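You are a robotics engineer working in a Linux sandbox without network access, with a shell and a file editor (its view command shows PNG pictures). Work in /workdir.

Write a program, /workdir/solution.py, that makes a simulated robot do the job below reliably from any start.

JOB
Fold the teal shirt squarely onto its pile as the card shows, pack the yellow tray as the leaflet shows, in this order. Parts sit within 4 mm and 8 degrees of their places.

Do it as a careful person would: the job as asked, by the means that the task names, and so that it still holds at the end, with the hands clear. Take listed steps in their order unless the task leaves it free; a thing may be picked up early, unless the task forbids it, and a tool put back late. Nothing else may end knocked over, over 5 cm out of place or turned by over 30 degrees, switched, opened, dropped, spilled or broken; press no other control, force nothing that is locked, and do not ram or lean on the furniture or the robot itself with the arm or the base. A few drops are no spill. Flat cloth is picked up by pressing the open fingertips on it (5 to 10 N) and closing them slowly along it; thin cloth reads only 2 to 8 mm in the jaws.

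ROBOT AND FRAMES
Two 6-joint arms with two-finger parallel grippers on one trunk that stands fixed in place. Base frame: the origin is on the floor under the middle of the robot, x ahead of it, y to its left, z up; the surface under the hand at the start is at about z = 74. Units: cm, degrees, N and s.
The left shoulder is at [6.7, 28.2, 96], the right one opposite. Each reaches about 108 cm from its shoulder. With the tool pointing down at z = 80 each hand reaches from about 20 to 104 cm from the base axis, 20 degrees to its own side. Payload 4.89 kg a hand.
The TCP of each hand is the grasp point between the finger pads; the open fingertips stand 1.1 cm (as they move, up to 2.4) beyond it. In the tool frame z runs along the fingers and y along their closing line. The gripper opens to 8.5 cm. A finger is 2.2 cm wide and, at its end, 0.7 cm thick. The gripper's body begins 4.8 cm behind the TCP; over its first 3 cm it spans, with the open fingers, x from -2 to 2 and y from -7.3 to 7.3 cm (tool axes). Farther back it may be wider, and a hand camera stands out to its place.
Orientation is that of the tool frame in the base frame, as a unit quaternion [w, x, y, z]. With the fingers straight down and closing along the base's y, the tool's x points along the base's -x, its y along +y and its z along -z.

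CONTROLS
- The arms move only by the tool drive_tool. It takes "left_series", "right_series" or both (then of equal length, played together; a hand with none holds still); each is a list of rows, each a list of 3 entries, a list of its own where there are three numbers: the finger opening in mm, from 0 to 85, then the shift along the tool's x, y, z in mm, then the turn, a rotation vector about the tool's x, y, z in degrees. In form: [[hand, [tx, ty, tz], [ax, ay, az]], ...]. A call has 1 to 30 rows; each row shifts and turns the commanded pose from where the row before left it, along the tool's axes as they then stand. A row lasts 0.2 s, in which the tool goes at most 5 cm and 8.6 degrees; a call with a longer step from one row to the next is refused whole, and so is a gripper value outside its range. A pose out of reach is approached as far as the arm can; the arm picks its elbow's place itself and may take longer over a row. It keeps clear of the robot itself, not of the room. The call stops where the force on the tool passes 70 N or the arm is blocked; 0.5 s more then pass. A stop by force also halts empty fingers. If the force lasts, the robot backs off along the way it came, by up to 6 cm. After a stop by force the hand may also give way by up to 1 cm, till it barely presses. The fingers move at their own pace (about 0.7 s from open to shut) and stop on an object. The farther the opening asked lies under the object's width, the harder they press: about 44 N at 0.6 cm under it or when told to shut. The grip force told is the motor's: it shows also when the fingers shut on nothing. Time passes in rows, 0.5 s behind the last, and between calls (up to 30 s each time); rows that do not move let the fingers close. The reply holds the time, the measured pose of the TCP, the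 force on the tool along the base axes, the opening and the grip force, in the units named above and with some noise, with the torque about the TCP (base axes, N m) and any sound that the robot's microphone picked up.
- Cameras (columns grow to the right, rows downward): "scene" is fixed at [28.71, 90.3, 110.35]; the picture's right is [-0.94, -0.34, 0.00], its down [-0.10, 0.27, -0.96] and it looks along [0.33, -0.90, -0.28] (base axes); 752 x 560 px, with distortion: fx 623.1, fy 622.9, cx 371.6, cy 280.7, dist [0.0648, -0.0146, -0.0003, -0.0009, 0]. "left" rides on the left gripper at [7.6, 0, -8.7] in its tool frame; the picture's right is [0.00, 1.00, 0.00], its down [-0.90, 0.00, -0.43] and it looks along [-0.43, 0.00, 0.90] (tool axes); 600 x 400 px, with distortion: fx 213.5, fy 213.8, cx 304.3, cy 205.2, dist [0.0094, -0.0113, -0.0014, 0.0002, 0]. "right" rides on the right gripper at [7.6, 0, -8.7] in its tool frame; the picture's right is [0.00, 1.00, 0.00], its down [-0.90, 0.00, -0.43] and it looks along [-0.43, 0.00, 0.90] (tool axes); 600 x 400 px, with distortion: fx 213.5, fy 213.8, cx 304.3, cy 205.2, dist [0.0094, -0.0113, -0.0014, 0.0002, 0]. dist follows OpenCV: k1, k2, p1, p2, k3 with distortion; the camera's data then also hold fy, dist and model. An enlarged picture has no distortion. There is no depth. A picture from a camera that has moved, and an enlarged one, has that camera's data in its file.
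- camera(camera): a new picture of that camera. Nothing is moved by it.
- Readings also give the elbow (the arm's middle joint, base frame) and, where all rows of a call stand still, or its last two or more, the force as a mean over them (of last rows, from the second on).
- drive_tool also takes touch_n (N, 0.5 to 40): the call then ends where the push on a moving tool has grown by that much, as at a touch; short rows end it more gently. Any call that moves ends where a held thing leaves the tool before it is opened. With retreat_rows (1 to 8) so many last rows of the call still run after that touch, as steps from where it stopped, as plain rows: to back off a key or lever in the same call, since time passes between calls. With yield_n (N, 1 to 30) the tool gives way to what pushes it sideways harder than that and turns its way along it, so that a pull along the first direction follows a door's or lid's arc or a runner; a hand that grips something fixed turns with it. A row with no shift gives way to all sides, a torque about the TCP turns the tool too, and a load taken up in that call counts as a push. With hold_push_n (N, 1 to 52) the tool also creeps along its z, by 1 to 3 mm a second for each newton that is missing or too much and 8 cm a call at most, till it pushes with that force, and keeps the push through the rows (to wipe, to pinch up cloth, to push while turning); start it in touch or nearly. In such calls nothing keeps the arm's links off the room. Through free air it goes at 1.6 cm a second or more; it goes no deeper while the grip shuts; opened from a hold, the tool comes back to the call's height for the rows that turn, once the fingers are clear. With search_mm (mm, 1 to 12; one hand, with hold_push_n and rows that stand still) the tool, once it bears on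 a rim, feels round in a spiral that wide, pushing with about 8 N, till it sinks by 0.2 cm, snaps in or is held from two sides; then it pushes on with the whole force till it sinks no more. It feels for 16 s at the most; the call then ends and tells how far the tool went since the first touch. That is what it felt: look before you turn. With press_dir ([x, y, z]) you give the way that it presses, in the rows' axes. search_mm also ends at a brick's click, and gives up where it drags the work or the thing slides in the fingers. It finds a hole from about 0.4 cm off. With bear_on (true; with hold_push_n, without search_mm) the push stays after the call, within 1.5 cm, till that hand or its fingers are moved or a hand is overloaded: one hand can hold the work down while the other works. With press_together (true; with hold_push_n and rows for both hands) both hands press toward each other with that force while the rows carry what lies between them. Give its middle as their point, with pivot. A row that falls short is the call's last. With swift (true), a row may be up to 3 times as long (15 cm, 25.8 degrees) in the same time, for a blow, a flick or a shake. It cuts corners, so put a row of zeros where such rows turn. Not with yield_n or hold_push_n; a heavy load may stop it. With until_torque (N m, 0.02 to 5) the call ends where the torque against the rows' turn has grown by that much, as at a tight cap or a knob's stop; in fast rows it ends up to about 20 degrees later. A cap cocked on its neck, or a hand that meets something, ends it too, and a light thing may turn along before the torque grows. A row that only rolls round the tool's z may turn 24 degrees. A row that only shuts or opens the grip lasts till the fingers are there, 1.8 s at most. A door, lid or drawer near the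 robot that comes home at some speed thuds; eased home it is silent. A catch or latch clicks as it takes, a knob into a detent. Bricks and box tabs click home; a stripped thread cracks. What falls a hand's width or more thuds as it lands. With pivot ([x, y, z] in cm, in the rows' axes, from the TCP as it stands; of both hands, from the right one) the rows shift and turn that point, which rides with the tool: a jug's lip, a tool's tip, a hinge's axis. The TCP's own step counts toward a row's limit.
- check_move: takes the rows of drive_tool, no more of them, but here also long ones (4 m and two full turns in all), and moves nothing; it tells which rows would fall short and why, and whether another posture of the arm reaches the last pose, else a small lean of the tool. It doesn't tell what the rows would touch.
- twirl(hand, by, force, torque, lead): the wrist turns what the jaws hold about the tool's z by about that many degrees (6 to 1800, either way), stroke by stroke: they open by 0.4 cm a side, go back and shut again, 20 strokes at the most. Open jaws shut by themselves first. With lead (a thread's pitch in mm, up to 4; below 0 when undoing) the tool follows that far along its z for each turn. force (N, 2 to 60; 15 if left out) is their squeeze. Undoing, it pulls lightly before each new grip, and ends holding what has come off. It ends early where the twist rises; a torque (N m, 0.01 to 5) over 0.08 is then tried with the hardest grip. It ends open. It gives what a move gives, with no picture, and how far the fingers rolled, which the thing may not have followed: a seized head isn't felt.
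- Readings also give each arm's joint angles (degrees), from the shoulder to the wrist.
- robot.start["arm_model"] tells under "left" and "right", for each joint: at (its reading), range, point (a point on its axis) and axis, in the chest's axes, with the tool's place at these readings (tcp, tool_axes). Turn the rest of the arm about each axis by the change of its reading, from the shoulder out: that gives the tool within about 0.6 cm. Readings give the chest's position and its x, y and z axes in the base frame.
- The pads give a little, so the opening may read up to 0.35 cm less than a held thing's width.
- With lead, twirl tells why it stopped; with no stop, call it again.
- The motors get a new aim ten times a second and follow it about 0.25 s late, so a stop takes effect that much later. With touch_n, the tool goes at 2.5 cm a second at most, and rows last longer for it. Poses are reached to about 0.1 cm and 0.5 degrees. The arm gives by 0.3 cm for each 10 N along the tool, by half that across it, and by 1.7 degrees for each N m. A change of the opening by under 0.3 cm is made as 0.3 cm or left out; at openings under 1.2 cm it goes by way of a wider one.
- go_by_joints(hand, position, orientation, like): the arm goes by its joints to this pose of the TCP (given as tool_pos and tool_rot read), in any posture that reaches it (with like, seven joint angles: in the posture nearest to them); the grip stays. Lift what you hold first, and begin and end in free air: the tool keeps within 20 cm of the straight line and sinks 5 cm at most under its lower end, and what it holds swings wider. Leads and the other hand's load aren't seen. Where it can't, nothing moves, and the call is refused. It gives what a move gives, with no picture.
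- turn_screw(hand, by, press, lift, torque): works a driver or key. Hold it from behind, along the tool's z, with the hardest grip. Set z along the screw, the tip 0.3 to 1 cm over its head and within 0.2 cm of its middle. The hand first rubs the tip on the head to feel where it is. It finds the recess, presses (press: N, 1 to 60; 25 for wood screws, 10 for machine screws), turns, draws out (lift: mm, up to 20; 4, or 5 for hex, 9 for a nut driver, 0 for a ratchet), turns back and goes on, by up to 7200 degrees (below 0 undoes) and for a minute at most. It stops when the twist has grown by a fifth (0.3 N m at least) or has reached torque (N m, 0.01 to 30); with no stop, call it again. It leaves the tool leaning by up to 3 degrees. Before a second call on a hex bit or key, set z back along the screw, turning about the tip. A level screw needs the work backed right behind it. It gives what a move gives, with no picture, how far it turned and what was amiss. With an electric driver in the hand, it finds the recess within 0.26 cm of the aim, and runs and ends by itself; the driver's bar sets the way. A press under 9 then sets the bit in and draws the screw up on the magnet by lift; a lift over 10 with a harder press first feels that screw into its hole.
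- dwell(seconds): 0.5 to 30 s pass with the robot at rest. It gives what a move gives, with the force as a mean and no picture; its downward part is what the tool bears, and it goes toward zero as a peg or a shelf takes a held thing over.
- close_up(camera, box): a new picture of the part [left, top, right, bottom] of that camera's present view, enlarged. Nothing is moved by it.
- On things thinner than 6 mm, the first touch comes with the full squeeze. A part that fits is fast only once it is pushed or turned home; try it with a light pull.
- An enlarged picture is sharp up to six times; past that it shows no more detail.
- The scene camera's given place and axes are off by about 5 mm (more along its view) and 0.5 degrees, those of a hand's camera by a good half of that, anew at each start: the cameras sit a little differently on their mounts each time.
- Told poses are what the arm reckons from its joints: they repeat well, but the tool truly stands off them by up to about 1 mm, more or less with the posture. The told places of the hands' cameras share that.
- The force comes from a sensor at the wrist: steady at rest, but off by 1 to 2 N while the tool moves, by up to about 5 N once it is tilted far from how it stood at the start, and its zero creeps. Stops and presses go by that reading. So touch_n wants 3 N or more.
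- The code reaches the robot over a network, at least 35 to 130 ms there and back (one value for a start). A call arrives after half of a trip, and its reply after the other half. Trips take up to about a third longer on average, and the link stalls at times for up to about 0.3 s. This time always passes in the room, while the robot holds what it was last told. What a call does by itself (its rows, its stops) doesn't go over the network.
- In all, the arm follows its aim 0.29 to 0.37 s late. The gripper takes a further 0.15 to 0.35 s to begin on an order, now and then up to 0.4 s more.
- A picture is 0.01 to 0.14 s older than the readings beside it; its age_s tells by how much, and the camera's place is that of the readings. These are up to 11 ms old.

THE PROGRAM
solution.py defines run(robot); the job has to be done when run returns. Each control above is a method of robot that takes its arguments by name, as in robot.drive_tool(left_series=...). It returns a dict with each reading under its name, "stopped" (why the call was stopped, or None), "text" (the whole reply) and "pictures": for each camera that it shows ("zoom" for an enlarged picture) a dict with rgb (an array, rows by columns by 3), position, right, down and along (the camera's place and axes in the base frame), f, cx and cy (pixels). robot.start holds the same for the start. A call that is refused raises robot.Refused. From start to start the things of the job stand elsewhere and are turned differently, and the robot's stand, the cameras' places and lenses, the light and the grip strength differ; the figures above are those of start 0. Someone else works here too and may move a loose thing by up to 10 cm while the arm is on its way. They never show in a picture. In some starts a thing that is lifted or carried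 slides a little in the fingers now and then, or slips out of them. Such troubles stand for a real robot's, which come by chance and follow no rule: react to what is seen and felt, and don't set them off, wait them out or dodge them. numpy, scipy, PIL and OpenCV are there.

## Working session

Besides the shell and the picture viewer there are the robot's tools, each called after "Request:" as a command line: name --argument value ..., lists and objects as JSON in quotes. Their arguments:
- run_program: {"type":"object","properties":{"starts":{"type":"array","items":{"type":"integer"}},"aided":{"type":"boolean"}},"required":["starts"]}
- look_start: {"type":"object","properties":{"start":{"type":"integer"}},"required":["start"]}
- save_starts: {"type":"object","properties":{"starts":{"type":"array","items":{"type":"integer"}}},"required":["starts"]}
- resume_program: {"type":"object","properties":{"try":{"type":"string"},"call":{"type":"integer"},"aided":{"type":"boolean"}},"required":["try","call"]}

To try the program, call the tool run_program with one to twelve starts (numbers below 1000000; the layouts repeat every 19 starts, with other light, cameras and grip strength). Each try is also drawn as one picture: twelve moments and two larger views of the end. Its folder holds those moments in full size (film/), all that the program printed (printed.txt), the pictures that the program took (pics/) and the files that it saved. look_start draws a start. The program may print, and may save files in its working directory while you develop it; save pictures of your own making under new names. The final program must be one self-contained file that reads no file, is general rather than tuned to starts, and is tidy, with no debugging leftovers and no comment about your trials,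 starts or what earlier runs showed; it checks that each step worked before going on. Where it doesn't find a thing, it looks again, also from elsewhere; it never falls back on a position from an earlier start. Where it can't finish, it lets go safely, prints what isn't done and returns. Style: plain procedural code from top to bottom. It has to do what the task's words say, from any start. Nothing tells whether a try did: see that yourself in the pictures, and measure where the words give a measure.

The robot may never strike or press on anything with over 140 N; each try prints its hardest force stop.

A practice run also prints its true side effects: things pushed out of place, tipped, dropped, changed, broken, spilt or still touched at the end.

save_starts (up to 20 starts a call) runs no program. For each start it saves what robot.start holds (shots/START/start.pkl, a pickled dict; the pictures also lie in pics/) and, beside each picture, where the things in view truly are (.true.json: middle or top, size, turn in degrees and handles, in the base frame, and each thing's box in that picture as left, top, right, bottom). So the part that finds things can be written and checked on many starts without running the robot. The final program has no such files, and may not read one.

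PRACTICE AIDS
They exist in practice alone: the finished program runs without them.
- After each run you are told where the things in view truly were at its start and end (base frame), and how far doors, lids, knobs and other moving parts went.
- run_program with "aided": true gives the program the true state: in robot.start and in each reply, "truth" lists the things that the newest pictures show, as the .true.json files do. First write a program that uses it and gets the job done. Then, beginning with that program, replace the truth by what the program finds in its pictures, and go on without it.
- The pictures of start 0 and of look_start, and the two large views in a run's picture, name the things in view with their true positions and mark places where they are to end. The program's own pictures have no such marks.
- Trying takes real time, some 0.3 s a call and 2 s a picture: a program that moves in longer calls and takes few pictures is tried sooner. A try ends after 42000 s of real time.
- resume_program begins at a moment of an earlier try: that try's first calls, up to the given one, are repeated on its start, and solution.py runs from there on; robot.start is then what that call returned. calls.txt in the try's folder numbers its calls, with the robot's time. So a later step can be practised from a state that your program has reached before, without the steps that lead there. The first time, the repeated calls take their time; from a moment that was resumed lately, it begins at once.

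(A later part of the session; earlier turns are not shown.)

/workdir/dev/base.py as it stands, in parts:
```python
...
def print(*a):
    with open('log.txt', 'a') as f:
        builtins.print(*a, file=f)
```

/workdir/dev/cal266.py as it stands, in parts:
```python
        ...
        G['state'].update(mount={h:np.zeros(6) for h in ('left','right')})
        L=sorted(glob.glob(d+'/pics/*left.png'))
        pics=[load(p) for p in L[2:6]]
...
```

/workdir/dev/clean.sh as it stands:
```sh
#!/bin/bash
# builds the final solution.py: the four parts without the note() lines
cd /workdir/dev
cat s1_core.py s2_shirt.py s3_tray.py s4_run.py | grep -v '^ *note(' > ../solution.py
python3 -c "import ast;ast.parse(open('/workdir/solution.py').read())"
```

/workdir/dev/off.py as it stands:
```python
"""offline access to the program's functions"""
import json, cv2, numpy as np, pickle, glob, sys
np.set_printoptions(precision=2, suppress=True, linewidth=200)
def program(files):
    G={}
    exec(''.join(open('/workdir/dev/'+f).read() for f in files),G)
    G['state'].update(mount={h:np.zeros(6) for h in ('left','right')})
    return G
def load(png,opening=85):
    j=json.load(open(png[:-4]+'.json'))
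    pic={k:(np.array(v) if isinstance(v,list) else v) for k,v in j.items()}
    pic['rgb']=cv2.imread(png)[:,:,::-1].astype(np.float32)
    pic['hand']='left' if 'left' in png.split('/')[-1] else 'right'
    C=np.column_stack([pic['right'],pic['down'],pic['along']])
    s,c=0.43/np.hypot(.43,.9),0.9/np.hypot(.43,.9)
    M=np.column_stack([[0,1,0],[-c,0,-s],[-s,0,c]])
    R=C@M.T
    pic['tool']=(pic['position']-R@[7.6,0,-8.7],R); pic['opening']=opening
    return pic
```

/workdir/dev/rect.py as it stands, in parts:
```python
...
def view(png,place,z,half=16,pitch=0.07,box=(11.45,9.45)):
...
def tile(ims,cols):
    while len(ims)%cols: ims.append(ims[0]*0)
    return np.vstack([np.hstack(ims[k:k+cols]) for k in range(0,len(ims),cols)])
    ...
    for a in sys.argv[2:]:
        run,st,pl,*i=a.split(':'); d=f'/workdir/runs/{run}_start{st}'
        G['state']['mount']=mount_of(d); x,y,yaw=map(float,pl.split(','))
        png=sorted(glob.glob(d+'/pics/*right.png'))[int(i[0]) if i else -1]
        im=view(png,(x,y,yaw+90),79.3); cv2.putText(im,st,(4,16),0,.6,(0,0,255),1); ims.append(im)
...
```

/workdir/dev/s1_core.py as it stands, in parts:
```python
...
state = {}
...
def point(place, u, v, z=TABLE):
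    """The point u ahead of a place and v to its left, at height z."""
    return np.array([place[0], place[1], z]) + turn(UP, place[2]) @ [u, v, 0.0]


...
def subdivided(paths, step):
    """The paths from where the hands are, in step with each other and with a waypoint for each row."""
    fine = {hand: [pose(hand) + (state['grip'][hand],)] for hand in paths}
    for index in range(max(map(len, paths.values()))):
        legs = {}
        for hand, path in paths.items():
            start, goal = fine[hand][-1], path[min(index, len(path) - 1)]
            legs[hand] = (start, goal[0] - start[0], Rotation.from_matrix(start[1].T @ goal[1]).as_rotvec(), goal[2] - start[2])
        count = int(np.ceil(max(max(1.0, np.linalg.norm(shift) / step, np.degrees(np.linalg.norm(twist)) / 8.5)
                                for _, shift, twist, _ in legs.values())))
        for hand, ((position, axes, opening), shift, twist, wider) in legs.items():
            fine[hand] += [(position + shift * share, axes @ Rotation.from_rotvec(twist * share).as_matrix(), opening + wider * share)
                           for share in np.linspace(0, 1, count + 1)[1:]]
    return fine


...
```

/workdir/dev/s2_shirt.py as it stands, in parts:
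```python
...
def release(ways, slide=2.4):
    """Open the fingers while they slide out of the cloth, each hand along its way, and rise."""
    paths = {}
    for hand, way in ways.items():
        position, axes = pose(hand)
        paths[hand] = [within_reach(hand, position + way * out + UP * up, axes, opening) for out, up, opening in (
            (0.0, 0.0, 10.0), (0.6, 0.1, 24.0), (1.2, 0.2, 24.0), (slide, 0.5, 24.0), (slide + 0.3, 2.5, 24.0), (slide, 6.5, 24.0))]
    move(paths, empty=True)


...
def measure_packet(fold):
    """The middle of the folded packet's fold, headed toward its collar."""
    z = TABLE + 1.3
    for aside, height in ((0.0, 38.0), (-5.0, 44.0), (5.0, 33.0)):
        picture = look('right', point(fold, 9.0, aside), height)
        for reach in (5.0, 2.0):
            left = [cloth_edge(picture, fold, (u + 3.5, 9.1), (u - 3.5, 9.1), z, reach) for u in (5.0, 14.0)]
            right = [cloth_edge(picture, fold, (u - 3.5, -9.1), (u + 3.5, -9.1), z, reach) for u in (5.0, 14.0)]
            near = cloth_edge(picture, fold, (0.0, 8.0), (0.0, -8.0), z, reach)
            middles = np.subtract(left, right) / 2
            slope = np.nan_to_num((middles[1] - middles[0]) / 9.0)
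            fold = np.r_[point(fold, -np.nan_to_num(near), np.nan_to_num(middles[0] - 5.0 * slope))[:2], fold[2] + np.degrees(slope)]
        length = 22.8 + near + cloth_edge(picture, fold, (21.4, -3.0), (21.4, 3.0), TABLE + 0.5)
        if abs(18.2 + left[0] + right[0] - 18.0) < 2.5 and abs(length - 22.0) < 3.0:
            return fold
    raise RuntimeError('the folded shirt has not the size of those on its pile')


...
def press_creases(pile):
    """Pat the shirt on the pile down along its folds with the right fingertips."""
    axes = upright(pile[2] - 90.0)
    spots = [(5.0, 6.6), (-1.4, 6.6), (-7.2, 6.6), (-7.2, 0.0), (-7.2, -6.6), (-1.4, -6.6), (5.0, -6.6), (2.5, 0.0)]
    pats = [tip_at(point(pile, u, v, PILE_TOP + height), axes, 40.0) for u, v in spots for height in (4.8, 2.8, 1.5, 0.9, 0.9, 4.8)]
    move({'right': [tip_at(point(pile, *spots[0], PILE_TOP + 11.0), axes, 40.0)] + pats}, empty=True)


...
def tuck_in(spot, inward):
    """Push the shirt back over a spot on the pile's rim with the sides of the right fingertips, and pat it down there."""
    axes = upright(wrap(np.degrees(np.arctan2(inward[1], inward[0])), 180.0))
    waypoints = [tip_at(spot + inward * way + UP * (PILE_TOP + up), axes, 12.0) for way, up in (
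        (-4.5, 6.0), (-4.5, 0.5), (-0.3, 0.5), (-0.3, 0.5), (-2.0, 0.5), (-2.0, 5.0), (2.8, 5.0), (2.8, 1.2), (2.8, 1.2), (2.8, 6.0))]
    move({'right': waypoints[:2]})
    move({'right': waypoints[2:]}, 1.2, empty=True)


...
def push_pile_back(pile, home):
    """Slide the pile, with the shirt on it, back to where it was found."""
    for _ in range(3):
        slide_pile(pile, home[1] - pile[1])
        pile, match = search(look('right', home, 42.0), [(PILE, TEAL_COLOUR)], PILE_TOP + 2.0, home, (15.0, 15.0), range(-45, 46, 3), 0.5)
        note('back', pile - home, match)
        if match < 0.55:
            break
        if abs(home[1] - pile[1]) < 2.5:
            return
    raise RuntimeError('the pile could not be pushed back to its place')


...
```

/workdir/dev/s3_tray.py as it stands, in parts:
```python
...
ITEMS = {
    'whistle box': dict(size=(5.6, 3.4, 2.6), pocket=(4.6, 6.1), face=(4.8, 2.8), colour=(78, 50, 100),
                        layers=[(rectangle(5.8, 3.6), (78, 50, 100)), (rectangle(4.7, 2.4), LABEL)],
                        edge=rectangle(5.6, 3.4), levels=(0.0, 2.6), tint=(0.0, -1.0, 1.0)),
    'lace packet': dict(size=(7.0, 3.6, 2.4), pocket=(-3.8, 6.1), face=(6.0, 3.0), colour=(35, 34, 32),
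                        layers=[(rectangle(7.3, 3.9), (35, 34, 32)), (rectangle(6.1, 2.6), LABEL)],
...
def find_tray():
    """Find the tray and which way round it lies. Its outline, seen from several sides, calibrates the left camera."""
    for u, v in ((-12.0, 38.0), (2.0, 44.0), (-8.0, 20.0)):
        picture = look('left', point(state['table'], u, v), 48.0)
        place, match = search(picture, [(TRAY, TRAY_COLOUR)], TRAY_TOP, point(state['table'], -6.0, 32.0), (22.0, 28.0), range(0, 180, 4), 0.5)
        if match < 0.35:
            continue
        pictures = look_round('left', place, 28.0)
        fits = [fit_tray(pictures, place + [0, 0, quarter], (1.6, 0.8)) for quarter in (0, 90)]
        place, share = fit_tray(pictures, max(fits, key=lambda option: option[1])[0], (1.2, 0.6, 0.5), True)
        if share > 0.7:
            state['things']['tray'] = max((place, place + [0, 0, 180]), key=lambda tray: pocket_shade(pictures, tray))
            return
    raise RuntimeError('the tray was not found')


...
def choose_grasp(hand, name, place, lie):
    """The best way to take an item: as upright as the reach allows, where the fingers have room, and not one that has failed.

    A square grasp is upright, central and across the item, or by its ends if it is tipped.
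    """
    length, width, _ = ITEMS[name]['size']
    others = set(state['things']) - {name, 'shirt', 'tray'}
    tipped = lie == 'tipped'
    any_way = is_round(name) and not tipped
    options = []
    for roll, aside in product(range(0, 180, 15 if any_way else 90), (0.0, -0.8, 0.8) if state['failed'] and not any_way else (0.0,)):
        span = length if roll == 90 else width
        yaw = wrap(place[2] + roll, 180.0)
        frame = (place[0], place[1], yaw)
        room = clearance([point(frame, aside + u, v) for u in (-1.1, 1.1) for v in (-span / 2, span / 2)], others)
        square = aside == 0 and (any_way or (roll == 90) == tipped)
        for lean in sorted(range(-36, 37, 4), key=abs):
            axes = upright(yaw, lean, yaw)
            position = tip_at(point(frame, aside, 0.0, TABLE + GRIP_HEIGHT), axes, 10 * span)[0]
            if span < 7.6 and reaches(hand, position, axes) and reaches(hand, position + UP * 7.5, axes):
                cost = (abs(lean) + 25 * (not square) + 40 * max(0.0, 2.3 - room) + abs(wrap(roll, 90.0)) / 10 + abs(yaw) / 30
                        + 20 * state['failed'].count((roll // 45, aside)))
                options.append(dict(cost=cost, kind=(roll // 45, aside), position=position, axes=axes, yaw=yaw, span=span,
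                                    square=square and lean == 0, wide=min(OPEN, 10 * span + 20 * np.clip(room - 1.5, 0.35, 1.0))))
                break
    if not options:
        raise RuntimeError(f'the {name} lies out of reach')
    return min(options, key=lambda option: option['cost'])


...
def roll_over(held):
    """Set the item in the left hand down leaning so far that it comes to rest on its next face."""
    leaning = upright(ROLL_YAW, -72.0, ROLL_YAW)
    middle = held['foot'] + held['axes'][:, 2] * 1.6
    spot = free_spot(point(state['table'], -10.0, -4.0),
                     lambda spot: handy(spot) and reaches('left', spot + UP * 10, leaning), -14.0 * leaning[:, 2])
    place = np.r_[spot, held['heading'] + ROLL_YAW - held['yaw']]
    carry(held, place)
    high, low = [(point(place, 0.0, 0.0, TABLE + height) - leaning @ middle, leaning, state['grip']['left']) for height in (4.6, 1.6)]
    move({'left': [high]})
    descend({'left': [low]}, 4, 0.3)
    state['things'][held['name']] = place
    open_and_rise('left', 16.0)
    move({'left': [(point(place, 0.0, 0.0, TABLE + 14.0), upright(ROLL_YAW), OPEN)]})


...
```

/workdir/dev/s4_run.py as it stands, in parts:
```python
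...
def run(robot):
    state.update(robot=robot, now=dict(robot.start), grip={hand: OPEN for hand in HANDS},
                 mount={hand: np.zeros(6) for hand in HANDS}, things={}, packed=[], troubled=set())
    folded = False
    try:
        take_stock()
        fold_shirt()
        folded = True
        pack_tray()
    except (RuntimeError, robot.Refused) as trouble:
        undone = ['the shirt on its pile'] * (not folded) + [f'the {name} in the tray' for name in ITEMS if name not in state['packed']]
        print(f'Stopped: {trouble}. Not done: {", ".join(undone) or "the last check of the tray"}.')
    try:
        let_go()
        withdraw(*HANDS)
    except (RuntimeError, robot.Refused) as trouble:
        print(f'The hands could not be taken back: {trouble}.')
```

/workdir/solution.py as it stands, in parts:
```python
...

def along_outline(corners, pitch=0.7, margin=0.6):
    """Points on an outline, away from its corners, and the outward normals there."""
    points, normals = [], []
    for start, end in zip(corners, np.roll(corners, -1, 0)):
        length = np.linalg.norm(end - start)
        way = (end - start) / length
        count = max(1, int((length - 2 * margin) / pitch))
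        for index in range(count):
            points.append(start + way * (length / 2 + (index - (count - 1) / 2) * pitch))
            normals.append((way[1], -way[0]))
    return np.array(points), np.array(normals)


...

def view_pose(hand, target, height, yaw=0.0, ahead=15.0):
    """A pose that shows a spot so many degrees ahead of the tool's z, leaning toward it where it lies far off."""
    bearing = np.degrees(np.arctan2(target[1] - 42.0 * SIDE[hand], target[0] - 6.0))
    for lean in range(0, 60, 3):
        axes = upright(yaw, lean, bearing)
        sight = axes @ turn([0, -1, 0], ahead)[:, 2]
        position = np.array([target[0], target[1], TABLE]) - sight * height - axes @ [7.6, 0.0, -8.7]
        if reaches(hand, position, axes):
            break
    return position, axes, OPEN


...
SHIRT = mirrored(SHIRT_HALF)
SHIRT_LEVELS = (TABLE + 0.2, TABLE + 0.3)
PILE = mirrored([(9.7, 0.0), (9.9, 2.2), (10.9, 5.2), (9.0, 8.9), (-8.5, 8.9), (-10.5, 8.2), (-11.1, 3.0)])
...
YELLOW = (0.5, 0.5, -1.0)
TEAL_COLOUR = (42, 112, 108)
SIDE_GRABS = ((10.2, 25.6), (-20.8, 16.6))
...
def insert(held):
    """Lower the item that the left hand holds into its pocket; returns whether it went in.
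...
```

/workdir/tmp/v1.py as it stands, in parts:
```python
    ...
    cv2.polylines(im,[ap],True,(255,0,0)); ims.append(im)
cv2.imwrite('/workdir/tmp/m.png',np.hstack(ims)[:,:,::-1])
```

```bash
cd /workdir/dev; cp ../solution.py /tmp/before.py; python3 - <<'EOF'
def edit(p,pairs):
    s=open(p).read()
    for a,b in pairs:
        assert s.count(a)==1,(a,s.count(a))
        s=s.replace(a,b)
    open(p,'w').write(s)
edit('s1_core.py',[
("axes @ Rotation.from_rotvec(twist * share).as_matrix(), opening + wider * share)\n                           for share in",
 "axes @ Rotation.from_rotvec(twist * share).as_matrix(),\n                            opening + wider * share) for share in")])
edit('s2_shirt.py',[
("(1.2, 0.2, 24.0), (slide, 0.5, 24.0),","(1.2, 0.2, 24.0),\n            (slide, 0.5, 24.0),"),
("5.0 * slope))[:2], fold[2] + np.degrees(slope)]","5.0 * slope))[:2],\n                         fold[2] + np.degrees(slope)]"),
("axes, 40.0) for u, v in spots for height","axes, 40.0)\n            for u, v in spots for height"),
("(-2.0, 0.5), (-2.0, 5.0), (2.8, 5.0),","(-2.0, 0.5), (-2.0, 5.0),\n        (2.8, 5.0),"),
("PILE_TOP + 2.0, home, (15.0, 15.0)","PILE_TOP + 2.0,\n                             home, (15.0, 15.0)")])
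edit('s3_tray.py',[
("TRAY_TOP, point(state['table'], -6.0, 32.0)","TRAY_TOP,\n                              point(state['table'], -6.0, 32.0)"),
("15 if any_way else 90), (0.0, -0.8, 0.8)","15 if any_way else 90),\n                               (0.0, -0.8, 0.8)"),
("state['grip']['left']) for height in (4.6, 1.6)]","state['grip']['left'])\n                 for height in (4.6, 1.6)]")])
edit('s4_run.py',[
("undone = ['the shirt on its pile'] * (not folded) + [f'the {name} in the tray' for name in ITEMS if name not in state['packed']]",
 "undone = (['the shirt on its pile'] * (not folded)\n                  + [f'the {name} in the tray' for name in ITEMS if name not in state['packed']])")])
EOF
./clean.sh; python3 - <<'EOF'
import ast
a,b=[ast.dump(ast.parse(open(p).read())) for p in ('/tmp/before.py','/workdir/solution.py')]
print(a==b, max(map(len,open('/workdir/solution.py').read().split('\n'))))
EOF
md5sum ../solution.py; tail -36 ../solution.py
```

```text
True 130
f36082550965293343b7abacae383984  ../solution.py
            return
    raise RuntimeError('an item does not stay in its pocket')


# ----------------------------------------------------------------- the job

def take_stock():
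    """Find everything, and clear the places where the fingers have to pinch the shirt."""
    withdraw(*HANDS)
    shirt = state['things']['shirt'] = find_shirt()
    state['table'] = np.r_[shirt[:2], 0.0]
    find_pile(point(shirt, -10.0, -39.0))
    find_tray()
    survey()
    for name in ITEMS:
        retrying(make_room_step, name)


def run(robot):
    state.update(robot=robot, now=dict(robot.start), grip={hand: OPEN for hand in HANDS},
                 mount={hand: np.zeros(6) for hand in HANDS}, things={}, packed=[], troubled=set())
    folded = False
    try:
        take_stock()
        fold_shirt()
        folded = True
        pack_tray()
    except (RuntimeError, robot.Refused) as trouble:
        undone = (['the shirt on its pile'] * (not folded)
                  + [f'the {name} in the tray' for name in ITEMS if name not in state['packed']])
        print(f'Stopped: {trouble}. Not done: {", ".join(undone) or "the last check of the tray"}.')
    try:
        let_go()
        withdraw(*HANDS)
    except (RuntimeError, robot.Refused) as trouble:
        print(f'The hands could not be taken back: {trouble}.')
```

Request:
run_program --starts '[306,307,308,309,310,311,312,313,314,315,316,317]'

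```text
start 306: the program ran to its end; ended at 503 s after 270 calls; force stops 0; side effects: none; picture: runs/041_start306/film.png
truly, at the start (base frame, cm): teal sports shirt middle [77.4, 0.0, 74.2], its own corners (two of the hem, then the upper outer ends) [[54.2, -16.7, 74.2], [54.3, 16.6, 74.2], [88.9, 25.2, 74.3], [88.9, -25.3, 74.3]], the middle of its top edge [97.7, 0.0, 74.2], 100% lying open; sports tray middle [61.9, 47.6, 74.6], turned -10.0 degrees; sock roll middle [78.1, 49.6, 75.7], turned 24.0 degrees; wristband middle [91.3, 46.7, 75.6], turned 16.0 degrees; pin tin middle [74.9, 32.5, 75.3], turned -3.0 degrees; swim cap box middle [88.4, 34.5, 75.3], turned -14.0 degrees; lace packet middle [87.7, -32.0, 75.2], turned 57.0 degrees; whistle box middle [83.9, -41.2, 75.3], turned -115.0 degrees; folded sports shirt middle [65.5, -42.6, 77.1], turned -86.0 degrees; folded sports shirt middle [65.6, -42.1, 75.0], turned -89.0 degrees
truly, at the end (base frame, cm): teal sports shirt middle [65.0, -42.6, 79.3], its own corners (two of the hem, then the upper outer ends) [[73.8, -37.7, 78.6], [72.3, -48.1, 78.3], [69.5, -39.3, 80.0], [69.2, -47.9, 79.5]], the middle of its top edge [77.2, -40.9, 77.9], 29% lying open; sports tray middle [61.9, 47.6, 74.6], turned -10.0 degrees; sock roll middle [57.6, 42.0, 76.1], turned -11.0 degrees; wristband middle [66.0, 40.5, 76.0], turned 16.0 degrees; pin tin middle [56.8, 48.5, 75.7], turned -10.0 degrees; swim cap box middle [65.3, 47.0, 75.7], turned -10.0 degrees; lace packet middle [59.3, 54.3, 75.6], turned -11.0 degrees; whistle box middle [67.5, 52.8, 75.7], turned 169.0 degrees; folded sports shirt middle [65.5, -42.6, 77.1], turned -86.0 degrees; folded sports shirt middle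 [65.6, -42.1, 75.0], turned -89.0 degrees

start 307: the program ran to its end; ended at 458 s after 264 calls; force stops 0; side effects: none; picture: runs/041_start307/film.png
truly, at the start (base frame, cm): teal sports shirt middle [67.4, 5.0, 74.2], its own corners (two of the hem, then the upper outer ends) [[44.2, -11.7, 74.2], [44.3, 21.6, 74.2], [78.9, 30.2, 74.3], [78.9, -20.3, 74.3]], the middle of its top edge [87.7, 5.0, 74.2], 100% lying open; sports tray middle [56.1, 39.1, 74.6], turned 25.0 degrees; sock roll middle [73.9, 37.7, 75.7], turned 88.0 degrees; wristband middle [75.2, 49.0, 75.6], turned 49.0 degrees; pin tin middle [73.3, 60.8, 75.3], turned -150.0 degrees; swim cap box middle [82.6, 36.4, 75.3], turned 150.0 degrees; lace packet middle [82.6, -42.5, 75.2], turned 26.0 degrees; whistle box middle [83.0, -29.9, 75.3], turned -91.0 degrees; folded sports shirt middle [60.9, -32.5, 77.1], turned -84.0 degrees; folded sports shirt middle [60.9, -31.8, 75.0], turned -87.0 degrees; tray leaflet middle [98.9, 44.2, 87.3], turned -89.0 degrees
truly, at the end (base frame, cm): teal sports shirt middle [59.5, -32.7, 79.5], its own corners (two of the hem, then the upper outer ends) [[67.9, -28.0, 78.3], [66.3, -37.1, 78.4], [63.0, -28.1, 79.6], [64.5, -38.1, 80.4]], the middle of its top edge [71.0, -31.3, 78.3], 26% lying open; sports tray middle [56.2, 39.1, 74.6], turned 25.0 degrees; sock roll middle [56.0, 32.1, 76.1], turned 25.0 degrees; wristband middle [63.4, 35.6, 76.0], turned 50.0 degrees; pin tin middle [51.5, 36.9, 75.7], turned -155.0 degrees; swim cap box middle [59.2, 40.6, 75.7], turned -155.0 degrees; lace packet middle [50.2, 43.1, 75.6], turned 25.0 degrees; whistle box middle [57.8, 46.6, 75.7], turned -154.0 degrees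; folded sports shirt middle [60.9, -32.5, 77.1], turned -84.0 degrees; folded sports shirt middle [60.9, -31.8, 75.0], turned -87.0 degrees

start 308: the program ran to its end; ended at 485 s after 266 calls; force stops 0; side effects: none; picture: runs/041_start308/film.png
truly, at the start (base frame, cm): teal sports shirt middle [77.4, -15.0, 74.2], its own corners (two of the hem, then the upper outer ends) [[54.2, -31.7, 74.2], [54.3, 1.6, 74.2], [88.9, 10.2, 74.3], [88.9, -40.3, 74.3]], the middle of its top edge [97.7, -15.0, 74.2], 100% lying open; sports tray middle [66.7, 33.1, 74.6], turned 151.0 degrees; sock roll middle [78.5, 14.3, 75.7], turned -150.0 degrees; wristband middle [85.3, 36.4, 75.6], turned 157.0 degrees; pin tin middle [61.5, 11.7, 75.3], turned -104.0 degrees; swim cap box middle [88.3, 23.1, 75.3], turned 15.0 degrees; lace packet middle [92.2, -67.6, 75.2], turned 42.0 degrees; whistle box middle [87.9, -46.1, 75.3], turned -138.0 degrees; folded sports shirt middle [66.7, -54.7, 77.1], turned -83.0 degrees; folded sports shirt middle [66.7, -54.0, 75.0], turned -86.0 degrees; folding card middle [110.4, -29.0, 87.3], turned -90.0 degrees
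truly, at the end (base frame, cm): teal sports shirt middle [64.9, -54.3, 79.4], its own corners (two of the hem, then the upper outer ends) [[71.9, -49.9, 78.3], [70.8, -58.8, 78.3], [69.4, -50.8, 79.8], [70.9, -59.3, 79.7]], the middle of its top edge [77.0, -52.7, 78.3], 27% lying open; sports tray middle [66.7, 33.1, 74.6], turned 151.0 degrees; sock roll middle [72.5, 37.1, 76.1], turned 151.0 degrees; wristband middle [65.3, 41.1, 76.0], turned 157.0 degrees; pin tin middle [71.3, 30.6, 75.7], turned -29.0 degrees; swim cap box middle [63.8, 34.8, 75.7], turned -29.0 degrees; lace packet middle [67.1, 25.9, 75.6], turned -30.0 degrees; whistle box middle [59.8, 30.0, 75.7], turned 150.0 degrees; folded sports shirt middle [66.1, -54.4, 77.1], turned -87.0 degrees; folded sports shirt middle [66.0, -53.9, 75.0], turned -87.0 degrees

start 309: the program ran to its end; ended at 542 s after 284 calls; force stops 0; side effects: none; picture: runs/041_start309/film.png
truly, at the start (base frame, cm): teal sports shirt middle [82.4, -15.0, 74.2], its own corners (two of the hem, then the upper outer ends) [[59.2, -31.7, 74.2], [59.3, 1.6, 74.2], [93.9, 10.2, 74.3], [93.9, -40.3, 74.3]], the middle of its top edge [102.7, -15.0, 74.2], 100% lying open; sports tray middle [67.2, 20.6, 74.6], turned -98.0 degrees; sock roll middle [83.8, 41.2, 75.7], turned -29.0 degrees; wristband middle [95.2, 29.1, 75.6], turned -161.0 degrees; pin tin middle [89.1, 14.2, 75.3], turned 31.0 degrees; swim cap box middle [86.5, 24.7, 75.3], turned -16.0 degrees; lace packet middle [94.3, -49.1, 75.2], turned 137.0 degrees; whistle box middle [100.0, -40.6, 75.3], turned -150.0 degrees; folded sports shirt middle [71.6, -51.7, 77.1], turned -95.0 degrees; folded sports shirt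 middle [71.5, -51.8, 75.0], turned -97.0 degrees
truly, at the end (base frame, cm): teal sports shirt middle [69.7, -51.2, 79.3], its own corners (two of the hem, then the upper outer ends) [[78.5, -47.9, 78.3], [76.9, -57.7, 78.3], [73.6, -49.1, 79.3], [73.5, -57.7, 80.0]], the middle of its top edge [81.2, -51.6, 78.3], 28% lying open; sports tray middle [67.2, 20.6, 74.6], turned -98.0 degrees; sock roll middle [61.3, 24.5, 76.1], turned 82.0 degrees; wristband middle [60.2, 16.4, 76.0], turned -161.0 degrees; pin tin middle [67.9, 25.8, 75.7], turned 81.0 degrees; swim cap box middle [66.7, 17.3, 75.7], turned 82.0 degrees; lace packet middle [73.7, 23.6, 75.6], turned -98.0 degrees; whistle box middle [72.6, 15.2, 75.7], turned -97.0 degrees; folded sports shirt middle [71.0, -51.4, 77.1], turned -96.0 degrees; folded sports shirt middle [70.9, -51.7, 75.0], turned -95.0 degrees

start 310: the program ran to its end; ended at 494 s after 274 calls; force stops 0; side effects: none; picture: runs/041_start310/film.png
truly, at the start (base frame, cm): teal sports shirt middle [77.4, 5.0, 74.2], its own corners (two of the hem, then the upper outer ends) [[54.2, -11.7, 74.2], [54.3, 21.6, 74.2], [88.9, 30.2, 74.3], [88.9, -20.3, 74.3]], the middle of its top edge [97.7, 5.0, 74.2], 100% lying open; sports tray middle [65.2, 51.7, 74.6], turned 103.0 degrees; sock roll middle [87.5, 37.8, 75.7], turned -2.0 degrees; wristband middle [82.1, 53.6, 75.6], turned 107.0 degrees; pin tin middle [58.2, 24.8, 75.3], turned -48.0 degrees; swim cap box middle [92.1, 52.4, 75.3], turned -91.0 degrees; lace packet middle [92.9, -23.8, 75.2], turned -160.0 degrees; whistle box middle [87.4, -35.5, 75.3], turned 149.0 degrees; folded sports shirt middle [69.1, -32.1, 77.1],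 turned -94.0 degrees; folded sports shirt middle [68.9, -32.2, 75.0], turned -96.0 degrees
truly, at the end (base frame, cm): teal sports shirt middle [68.0, -32.1, 79.3], its own corners (two of the hem, then the upper outer ends) [[78.2, -28.0, 78.6], [74.8, -37.9, 79.3], [72.4, -28.6, 79.8], [72.2, -36.0, 79.6]], the middle of its top edge [79.7, -32.8, 78.3], 28% lying open; sports tray middle [65.2, 51.7, 74.6], turned 103.0 degrees; sock roll middle [72.1, 50.2, 76.1], turned -77.0 degrees; wristband middle [70.1, 58.2, 76.0], turned 111.0 degrees; pin tin middle [66.3, 46.7, 75.7], turned -76.0 degrees; swim cap box middle [64.4, 55.1, 75.7], turned 104.0 degrees; lace packet middle [60.2, 46.6, 75.6], turned 103.0 degrees; whistle box middle [58.1, 54.7, 75.7], turned 103.0 degrees; folded sports shirt middle [69.1, -32.1, 77.1], turned -94.0 degrees; folded sports shirt middle [68.9, -32.2, 75.0], turned -96.0 degrees

start 311: the program ran to its end; ended at 534 s after 300 calls; force stops 0; side effects: none; picture: runs/041_start311/film.png
truly, at the start (base frame, cm): teal sports shirt middle [67.4, -10.0, 74.2], its own corners (two of the hem, then the upper outer ends) [[44.2, -26.7, 74.2], [44.3, 6.6, 74.2], [78.9, 15.2, 74.3], [78.9, -35.3, 74.3]], the middle of its top edge [87.7, -10.0, 74.2], 100% lying open; sports tray middle [52.3, 28.9, 74.6], turned -99.0 degrees; sock roll middle [71.3, 17.6, 75.7], turned 0.0 degrees; wristband middle [60.5, 44.2, 75.6], turned 51.0 degrees; pin tin middle [81.8, 23.7, 75.3], turned -10.0 degrees; swim cap box middle [77.0, 36.5, 75.3], turned 3.0 degrees; lace packet middle [77.6, -40.5, 75.2], turned 148.0 degrees; whistle box middle [77.5, -59.8, 75.3], turned 43.0 degrees; folded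 sports shirt middle [56.3, -50.5, 77.1], turned -95.0 degrees
truly, at the end (base frame, cm): teal sports shirt middle [54.4, -50.4, 79.3], its own corners (two of the hem, then the upper outer ends) [[64.5, -46.8, 78.4], [60.7, -56.6, 78.9], [59.9, -47.5, 79.6], [57.9, -56.4, 79.5]], the middle of its top edge [66.4, -51.0, 78.3], 28% lying open; sports tray middle [52.3, 28.9, 74.6], turned -99.0 degrees; sock roll middle [46.6, 32.8, 76.1], turned 81.0 degrees; wristband middle [45.2, 24.7, 76.0], turned 51.0 degrees; pin tin middle [53.1, 34.1, 75.7], turned 81.0 degrees; swim cap box middle [51.8, 25.5, 75.7], turned 81.0 degrees; lace packet middle [59.0, 31.6, 75.6], turned -99.0 degrees; whistle box middle [57.5, 23.3, 75.7], turned 81.0 degrees; folded sports shirt middle [56.3, -50.5, 77.1], turned -95.0 degrees; folded sports shirt middle [56.1, -50.6, 75.0], turned -98.0 degrees

start 312: the program ran to its end; ended at 474 s after 262 calls; force stops 0; side effects: none; picture: runs/041_start312/film.png
truly, at the start (base frame, cm): teal sports shirt middle [77.4, 0.0, 74.2], its own corners (two of the hem, then the upper outer ends) [[54.2, -16.7, 74.2], [54.3, 16.6, 74.2], [88.9, 25.2, 74.3], [88.9, -25.3, 74.3]], the middle of its top edge [97.7, 0.0, 74.2], 100% lying open; sports tray middle [65.2, 41.7, 74.6], turned -148.0 degrees; sock roll middle [93.6, 42.9, 75.7], turned 3.0 degrees; wristband middle [93.9, 33.1, 75.6], turned -157.0 degrees; pin tin middle [83.1, 49.4, 75.3], turned -133.0 degrees; swim cap box middle [86.1, 33.0, 75.3], turned -102.0 degrees; lace packet middle [90.6, -42.0, 75.2], turned -115.0 degrees; whistle box middle [92.4, -30.1, 75.3], turned -153.0 degrees; folded sports shirt middle [67.7,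 -39.6, 77.1], turned -87.0 degrees; folded sports shirt middle [67.7, -39.1, 75.0], turned -90.0 degrees
truly, at the end (base frame, cm): teal sports shirt middle [66.3, -39.5, 79.4], its own corners (two of the hem, then the upper outer ends) [[75.9, -35.5, 78.3], [74.3, -44.3, 78.6], [70.1, -34.8, 80.0], [71.3, -44.5, 79.6]], the middle of its top edge [78.1, -38.6, 78.3], 28% lying open; sports tray middle [65.3, 41.7, 74.6], turned -148.0 degrees; sock roll middle [64.4, 48.6, 76.1], turned 32.0 degrees; wristband middle [57.5, 44.2, 76.0], turned -156.0 degrees; pin tin middle [69.6, 44.5, 75.7], turned -149.0 degrees; swim cap box middle [62.4, 39.9, 75.7], turned -148.0 degrees; lace packet middle [71.8, 38.6, 75.6], turned -148.0 degrees; whistle box middle [64.7, 34.1, 75.7], turned -147.0 degrees; folded sports shirt middle [67.7, -39.6, 77.1], turned -87.0 degrees; folded sports shirt middle [67.7, -39.1, 75.0], turned -90.0 degrees

start 313: the program ran to its end; ended at 473 s after 262 calls; force stops 0; side effects: none; picture: runs/041_start313/film.png
truly, at the start (base frame, cm): teal sports shirt middle [75.2, -4.1, 74.2], its own corners (two of the hem, then the upper outer ends) [[52.7, -21.5, 74.2], [51.5, 11.7, 74.2], [85.7, 21.5, 74.4], [87.5, -28.9, 74.3]], the middle of its top edge [95.5, -3.4, 74.2], 100% lying open; sports tray middle [67.2, 22.6, 74.6], turned -84.0 degrees; sock roll middle [93.7, 26.3, 75.7], turned -49.0 degrees; wristband middle [70.3, 49.6, 75.6], turned -157.0 degrees; pin tin middle [79.0, 39.3, 75.3], turned 170.0 degrees; swim cap box middle [83.4, 48.7, 75.3], turned 52.0 degrees; lace packet middle [86.2, -49.4, 75.2], turned -80.0 degrees; whistle box middle [98.9, -45.1, 75.3], turned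 170.0 degrees; folded sports shirt middle [66.5, -44.4, 77.1], turned -82.0 degrees; folded sports shirt middle [66.5, -43.6, 75.0], turned -84.0 degrees
truly, at the end (base frame, cm): teal sports shirt middle [65.0, -44.6, 79.3], its own corners (two of the hem, then the upper outer ends) [[74.5, -39.6, 78.9], [73.5, -48.7, 78.5], [69.1, -40.1, 79.5], [70.5, -49.0, 79.6]], the middle of its top edge [76.3, -42.4, 78.3], 28% lying open; sports tray middle [67.2, 22.6, 74.6], turned -84.0 degrees; sock roll middle [60.5, 25.2, 76.1], turned -84.0 degrees; wristband middle [61.6, 16.7, 76.0], turned -157.0 degrees; pin tin middle [66.7, 27.8, 75.7], turned 97.0 degrees; swim cap box middle [67.5, 19.2, 75.7], turned -84.0 degrees; lace packet middle [72.9, 27.1, 75.6], turned -84.0 degrees; whistle box middle [73.7, 18.7, 75.7], turned 96.0 degrees; folded sports shirt middle [66.5, -44.4, 77.1], turned -82.0 degrees; folded sports shirt middle [66.5, -43.6, 75.0], turned -84.0 degrees

start 314: the program ran to its end; ended at 560 s after 292 calls; force stops 0; side effects: none; picture: runs/041_start314/film.png
truly, at the start (base frame, cm): teal sports shirt middle [82.4, -5.0, 74.2], its own corners (two of the hem, then the upper outer ends) [[59.2, -21.7, 74.2], [59.3, 11.6, 74.2], [93.9, 20.2, 74.3], [93.9, -30.3, 74.3]], the middle of its top edge [102.7, -5.0, 74.2], 100% lying open; sports tray middle [68.6, 31.2, 74.6], turned -100.0 degrees; sock roll middle [83.7, 22.3, 75.7], turned -83.0 degrees; wristband middle [95.9, 41.2, 75.6], turned -166.0 degrees; pin tin middle [85.5, 45.3, 75.3], turned -91.0 degrees; swim cap box middle [95.9, 30.7, 75.3], turned -67.0 degrees; lace packet middle [98.0, -40.7, 75.2], turned 120.0 degrees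; whistle box middle [99.9, -55.8, 75.3], turned -79.0 degrees
truly, at the end (base frame, cm): teal sports shirt middle [73.4, -42.9, 79.3], its own corners (two of the hem, then the upper outer ends) [[81.8, -41.1, 78.5], [78.8, -51.1, 78.4], [78.4, -39.7, 79.6], [75.8, -49.2, 79.1]], the middle of its top edge [84.7, -47.5, 78.3], 29% lying open; sports tray middle [68.6, 31.2, 74.6], turned -100.0 degrees; sock roll middle [62.9, 35.4, 76.1], turned 80.0 degrees; wristband middle [61.5, 27.3, 76.0], turned -166.0 degrees; pin tin middle [69.5, 36.3, 75.7], turned -101.0 degrees; swim cap box middle [68.0, 27.9, 75.7], turned 80.0 degrees; lace packet middle [75.4, 33.9, 75.6], turned -100.0 degrees; whistle box middle [73.8, 25.7, 75.7], turned 80.0 degrees; folded sports shirt middle [74.8, -43.5, 77.1], turned -109.0 degrees; folded sports shirt middle [74.8, -43.4, 75.0], turned -109.0 degrees

start 315: the program ran to its end; ended at 479 s after 268 calls; force stops 0; side effects: none; picture: runs/041_start315/film.png
truly, at the start (base frame, cm): teal sports shirt middle [75.2, 6.5, 74.2], its own corners (two of the hem, then the upper outer ends) [[52.2, -10.3, 74.2], [52.0, 23.0, 74.2], [86.5, 31.8, 74.3], [86.9, -18.7, 74.3]], the middle of its top edge [95.5, 6.6, 74.2], 100% lying open; sports tray middle [68.6, 38.2, 74.6], turned -99.0 degrees; sock roll middle [82.4, 61.1, 75.7], turned -179.0 degrees; wristband middle [91.5, 48.1, 75.6], turned -102.0 degrees; pin tin middle [71.4, 59.9, 75.3], turned 84.0 degrees; swim cap box middle [88.4, 37.4, 75.3], turned 81.0 degrees; lace packet middle [83.4, -32.4, 75.2], turned -110.0 degrees; whistle box middle [86.0, -43.6, 75.3], turned 72.0 degrees; folded sports shirt middle [65.5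, -27.4, 77.1], turned -91.0 degrees; folded sports shirt middle [65.3, -27.3, 75.0], turned -94.0 degrees
truly, at the end (base frame, cm): teal sports shirt middle [64.3, -27.5, 79.4], its own corners (two of the hem, then the upper outer ends) [[73.2, -25.0, 78.3], [71.4, -33.2, 79.2], [69.2, -22.8, 79.7], [68.4, -33.1, 80.4]], the middle of its top edge [75.9, -27.7, 78.3], 28% lying open; sports tray middle [68.6, 38.2, 74.6], turned -99.0 degrees; sock roll middle [62.9, 42.3, 76.1], turned -99.0 degrees; wristband middle [61.6, 34.0, 76.0], turned -102.0 degrees; pin tin middle [69.4, 43.3, 75.7], turned 80.0 degrees; swim cap box middle [68.0, 34.9, 75.7], turned 81.0 degrees; lace packet middle [75.2, 41.1, 75.6], turned -99.0 degrees; whistle box middle [73.9, 32.8, 75.7], turned 81.0 degrees; folded sports shirt middle [65.5, -27.4, 77.1], turned -91.0 degrees; folded sports shirt middle [65.3, -27.3, 75.0], turned -94.0 degrees

start 316: the program ran to its end; ended at 477 s after 256 calls; force stops 0; side effects: none; picture: runs/041_start316/film.png
truly, at the start (base frame, cm): teal sports shirt middle [67.4, 0.0, 74.2], its own corners (two of the hem, then the upper outer ends) [[44.2, -16.7, 74.2], [44.3, 16.6, 74.2], [78.9, 25.2, 74.3], [78.9, -25.3, 74.3]], the middle of its top edge [87.7, 0.0, 74.2], 100% lying open; sports tray middle [54.2, 35.5, 74.6], turned -104.0 degrees; sock roll middle [69.5, 33.0, 75.7], turned -87.0 degrees; wristband middle [76.2, 47.0, 75.6], turned -166.0 degrees; pin tin middle [76.7, 39.0, 75.3], turned 173.0 degrees; swim cap box middle [57.2, 56.2, 75.3], turned 8.0 degrees; lace packet middle [83.7, -42.2, 75.2], turned -150.0 degrees; whistle box middle [76.5, -54.4, 75.3], turned -66.0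 degrees; folded sports shirt middle [56.6, -36.4, 77.1], turned -93.0 degrees; folded sports shirt middle [56.5, -36.4, 75.0], turned -96.0 degrees
truly, at the end (base frame, cm): teal sports shirt middle [55.4, -36.6, 79.3], its own corners (two of the hem, then the upper outer ends) [[65.9, -32.5, 78.3], [62.1, -42.1, 78.3], [58.6, -33.8, 79.7], [58.9, -43.3, 79.9]], the middle of its top edge [67.0, -36.6, 78.3], 27% lying open; sports tray middle [54.2, 35.5, 74.6], turned -104.0 degrees; sock roll middle [48.8, 40.1, 76.1], turned 77.0 degrees; wristband middle [46.8, 32.0, 76.0], turned -167.0 degrees; pin tin middle [55.4, 40.5, 75.7], turned -103.0 degrees; swim cap box middle [53.5, 32.2, 75.7], turned 77.0 degrees; lace packet middle [61.0, 37.8, 75.6], turned -104.0 degrees; whistle box middle [59.0, 29.5, 75.7], turned 76.0 degrees; folded sports shirt middle [56.6, -36.4, 77.1], turned -93.0 degrees; folded sports shirt middle [56.5, -36.4, 75.0], turned -96.0 degrees

start 317: the program ran to its end; ended at 507 s after 278 calls; force stops 0; side effects: none; picture: runs/041_start317/film.png
truly, at the start (base frame, cm): teal sports shirt middle [62.4, 0.0, 74.2], its own corners (two of the hem, then the upper outer ends) [[39.2, -16.7, 74.2], [39.3, 16.6, 74.2], [73.9, 25.2, 74.3], [73.9, -25.3, 74.3]], the middle of its top edge [82.7, 0.0, 74.2], 100% lying open; sports tray middle [47.8, 47.7, 74.6], turned 58.0 degrees; sock roll middle [62.4, 29.2, 75.7], turned -65.0 degrees; wristband middle [73.1, 55.7, 75.6], turned -174.0 degrees; pin tin middle [67.0, 41.6, 75.3], turned 131.0 degrees; swim cap box middle [76.7, 36.3, 75.3], turned 7.0 degrees; lace packet middle [72.6, -31.4, 75.2], turned 68.0 degrees; whistle box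 middle [82.9, -41.5, 75.3], turned 20.0 degrees; folded sports shirt middle [53.8, -36.3, 77.1], turned -68.0 degrees; folded sports shirt middle [53.6, -36.1, 75.0], turned -70.0 degrees
truly, at the end (base frame, cm): teal sports shirt middle [52.9, -37.1, 79.3], its own corners (two of the hem, then the upper outer ends) [[59.5, -29.2, 78.5], [61.4, -39.6, 79.0], [56.0, -31.8, 80.1], [59.0, -39.9, 79.8]], the middle of its top edge [63.8, -32.3, 78.3], 29% lying open; sports tray middle [47.8, 47.7, 74.6], turned 58.0 degrees; sock roll middle [51.6, 41.8, 76.1], turned 58.0 degrees; wristband middle [55.8, 48.9, 76.0], turned -174.0 degrees; pin tin middle [45.1, 43.3, 75.7], turned 59.0 degrees; swim cap box middle [49.6, 50.6, 75.7], turned 59.0 degrees; lace packet middle [40.6, 47.8, 75.6], turned 58.0 degrees; whistle box middle [45.2, 54.9, 75.7], turned 59.0 degrees; folded sports shirt middle [53.8, -36.3, 77.1], turned -68.0 degrees; folded sports shirt middle [53.6, -36.1, 75.0], turned -70.0 degrees
```

```bash
cd /workdir; cat runs/041_*/printed.txt; cat > dev/final_check.py <<'EOF'
"""final_check.py RUN : measures a clean run from the truth in tmp/RUN.txt and from its pictures"""
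import sys,re; sys.path.insert(0,'/workdir/dev')
from off import *
G={}; exec(open('/workdir/solution.py').read(),G)
import rect; rect.G=G
run=sys.argv[1]; ims=[]; trays=[]
names=['sock roll','wristband','pin tin','swim cap box','lace packet','whistle box']
for line in open(f'/workdir/tmp/{run}.txt'):
    st,*v=line.split(); v=np.array(v,float).reshape(-1,3); tray,items,pile=v[0],v[1:7],v[7]+[0,0,90]
    d=f'/workdir/runs/{run}_start{st}'
    off=[np.linalg.norm(G['point'](tray,*G['ITEMS'][n]['pocket'])[:2]-i[:2]) for n,i in zip(names,items)]
    tw=[abs(G['wrap'](i[2]-tray[2],180)) for n,i in zip(names,items) if n!='wristband']
    G['state'].update(mount={h:np.zeros(6) for h in ('left','right')})
    R=[p for p in sorted(glob.glob(d+'/pics/*right.png')) if '/000_' not in p]
    pics=[load(p) for p in R[:5]]
    place,m=G['search'](pics[0],[(G['SHIRT'],G['TEAL_COLOUR'])],74.0,(68,-8),(26.,30.),range(-21,22,3),0.6)
    G['fit'](pics,G['TEAL'],G['along_outline'](G['SHIRT']),G['SHIRT_LEVELS'],place,(2.,1.2,1.),True)
    best=None
    for p in R:
        j=json.load(open(p[:-4]+'.json')); e=np.array(j['position'])
        if 108<e[2]<118 and np.linalg.norm(G['view_pose']('right',pile,41.0)[0][:2]-load(p)['tool'][0][:2])<3: best=p
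    im=rect.view(best,pile,79.3,half=15,pitch=0.1,box=(11,9)); cv2.putText(im,st,(4,16),0,.6,(0,0,255),1); ims.append(im)
    pts=G['grid'](pile,15,15,79.3,0.1); hue=G['tones'](np.nan_to_num(G['sample'](load(best),pts)))[...,1]
    cloth,table=np.median(hue[120:180,120:180]),np.median(np.r_[hue[:,:20].ravel(),hue[:,-20:].ravel()])
    n,lab=cv2.connectedComponents(cv2.morphologyEx((hue<(cloth+table)/2).astype(np.uint8),cv2.MORPH_OPEN,np.ones((3,3)))); u,w=np.nonzero(lab==np.bincount(lab[lab>0]).argmax())
    print(st,'items: worst %.1f mm %d deg'%(10*max(off),max(tw)),'| stack beyond 22x18: near %.1f far %.1f right %.1f left %.1f'%(4-u.min()/10,u.max()/10-26,6-w.min()/10,w.max()/10-24))
    L=sorted(glob.glob(d+'/pics/*left.png'))[-1]
    im=rect.view(L,tray,76.8,half=15,pitch=0.1,box=None); cv2.putText(im,st,(4,16),0,.6,(0,0,255),1); trays.append(im)
cv2.imwrite('/workdir/tmp/m.png',np.vstack([rect.tile(ims,6),rect.tile(trays,6)]))
EOF
cat > tmp/041.txt <<'EOF'
306 61.9 47.6 -10 57.6 42.0 -11 66.0 40.5 16 56.8 48.5 -10 65.3 47.0 -10 59.3 54.3 -11 67.5 52.8 169 65.5 -42.6 -86
307 56.2 39.1 25 56.0 32.1 25 63.4 35.6 50 51.5 36.9 -155 59.2 40.6 -155 50.2 43.1 25 57.8 46.6 -154 60.9 -32.5 -84
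308 66.7 33.1 151 72.5 37.1 151 65.3 41.1 157 71.3 30.6 -29 63.8 34.8 -29 67.1 25.9 -30 59.8 30.0 150 66.1 -54.4 -87
309 67.2 20.6 -98 61.3 24.5 82 60.2 16.4 -161 67.9 25.8 81 66.7 17.3 82 73.7 23.6 -98 72.6 15.2 -97 71.0 -51.4 -96
310 65.2 51.7 103 72.1 50.2 -77 70.1 58.2 111 66.3 46.7 -76 64.4 55.1 104 60.2 46.6 103 58.1 54.7 103 69.1 -32.1 -94
311 52.3 28.9 -99 46.6 32.8 81 45.2 24.7 51 53.1 34.1 81 51.8 25.5 81 59.0 31.6 -99 57.5 23.3 81 56.3 -50.5 -95
312 65.3 41.7 -148 64.4 48.6 32 57.5 44.2 -156 69.6 44.5 -149 62.4 39.9 -148 71.8 38.6 -148 64.7 34.1 -147 67.7 -39.6 -87
313 67.2 22.6 -84 60.5 25.2 -84 61.6 16.7 -157 66.7 27.8 97 67.5 19.2 -84 72.9 27.1 -84 73.7 18.7 96 66.5 -44.4 -82
314 68.6 31.2 -100 62.9 35.4 80 61.5 27.3 -166 69.5 36.3 -101 68.0 27.9 80 75.4 33.9 -100 73.8 25.7 80 74.8 -43.5 -109
315 68.6 38.2 -99 62.9 42.3 -99 61.6 34.0 -102 69.4 43.3 80 68.0 34.9 81 75.2 41.1 -99 73.9 32.8 81 65.5 -27.4 -91
316 54.2 35.5 -104 48.8 40.1 77 46.8 32.0 -167 55.4 40.5 -103 53.5 32.2 77 61.0 37.8 -104 59.0 29.5 76 56.6 -36.4 -93
317 47.8 47.7 58 51.6 41.8 58 55.8 48.9 -174 45.1 43.3 59 49.6 50.6 59 40.6 47.8 58 45.2 54.9 59 53.8 -36.3 -68
EOF
python3 dev/final_check.py 041
```

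```text
306 items: worst 1.7 mm 1 deg | stack beyond 22x18: near 0.6 far 0.3 right 0.6 left 0.3
307 items: worst 1.8 mm 1 deg | stack beyond 22x18: near 0.6 far -0.4 right 0.2 left -0.1
308 items: worst 1.0 mm 1 deg | stack beyond 22x18: near 0.7 far 0.8 right -0.3 left 0.8
309 items: worst 1.1 mm 1 deg | stack beyond 22x18: near 0.8 far -0.1 right 0.3 left 0.4
310 items: worst 1.6 mm 1 deg | stack beyond 22x18: near 0.9 far -0.1 right 0.4 left 0.6
311 items: worst 1.5 mm 0 deg | stack beyond 22x18: near 1.1 far -0.3 right 0.6 left 0.4
312 items: worst 2.1 mm 1 deg | stack beyond 22x18: near 1.1 far -0.2 right 0.3 left 0.5
313 items: worst 2.1 mm 1 deg | stack beyond 22x18: near 1.1 far -0.6 right 0.5 left 0.5
314 items: worst 1.3 mm 1 deg | stack beyond 22x18: near 1.0 far 0.1 right 0.4 left 0.2
315 items: worst 1.0 mm 1 deg | stack beyond 22x18: near 0.8 far -0.2 right 0.4 left 0.2
316 items: worst 1.2 mm 1 deg | stack beyond 22x18: near 0.6 far -0.1 right 0.5 left -0.2
317 items: worst 1.6 mm 1 deg | stack beyond 22x18: near 1.0 far 0.3 right 0.8 left 0.2
```

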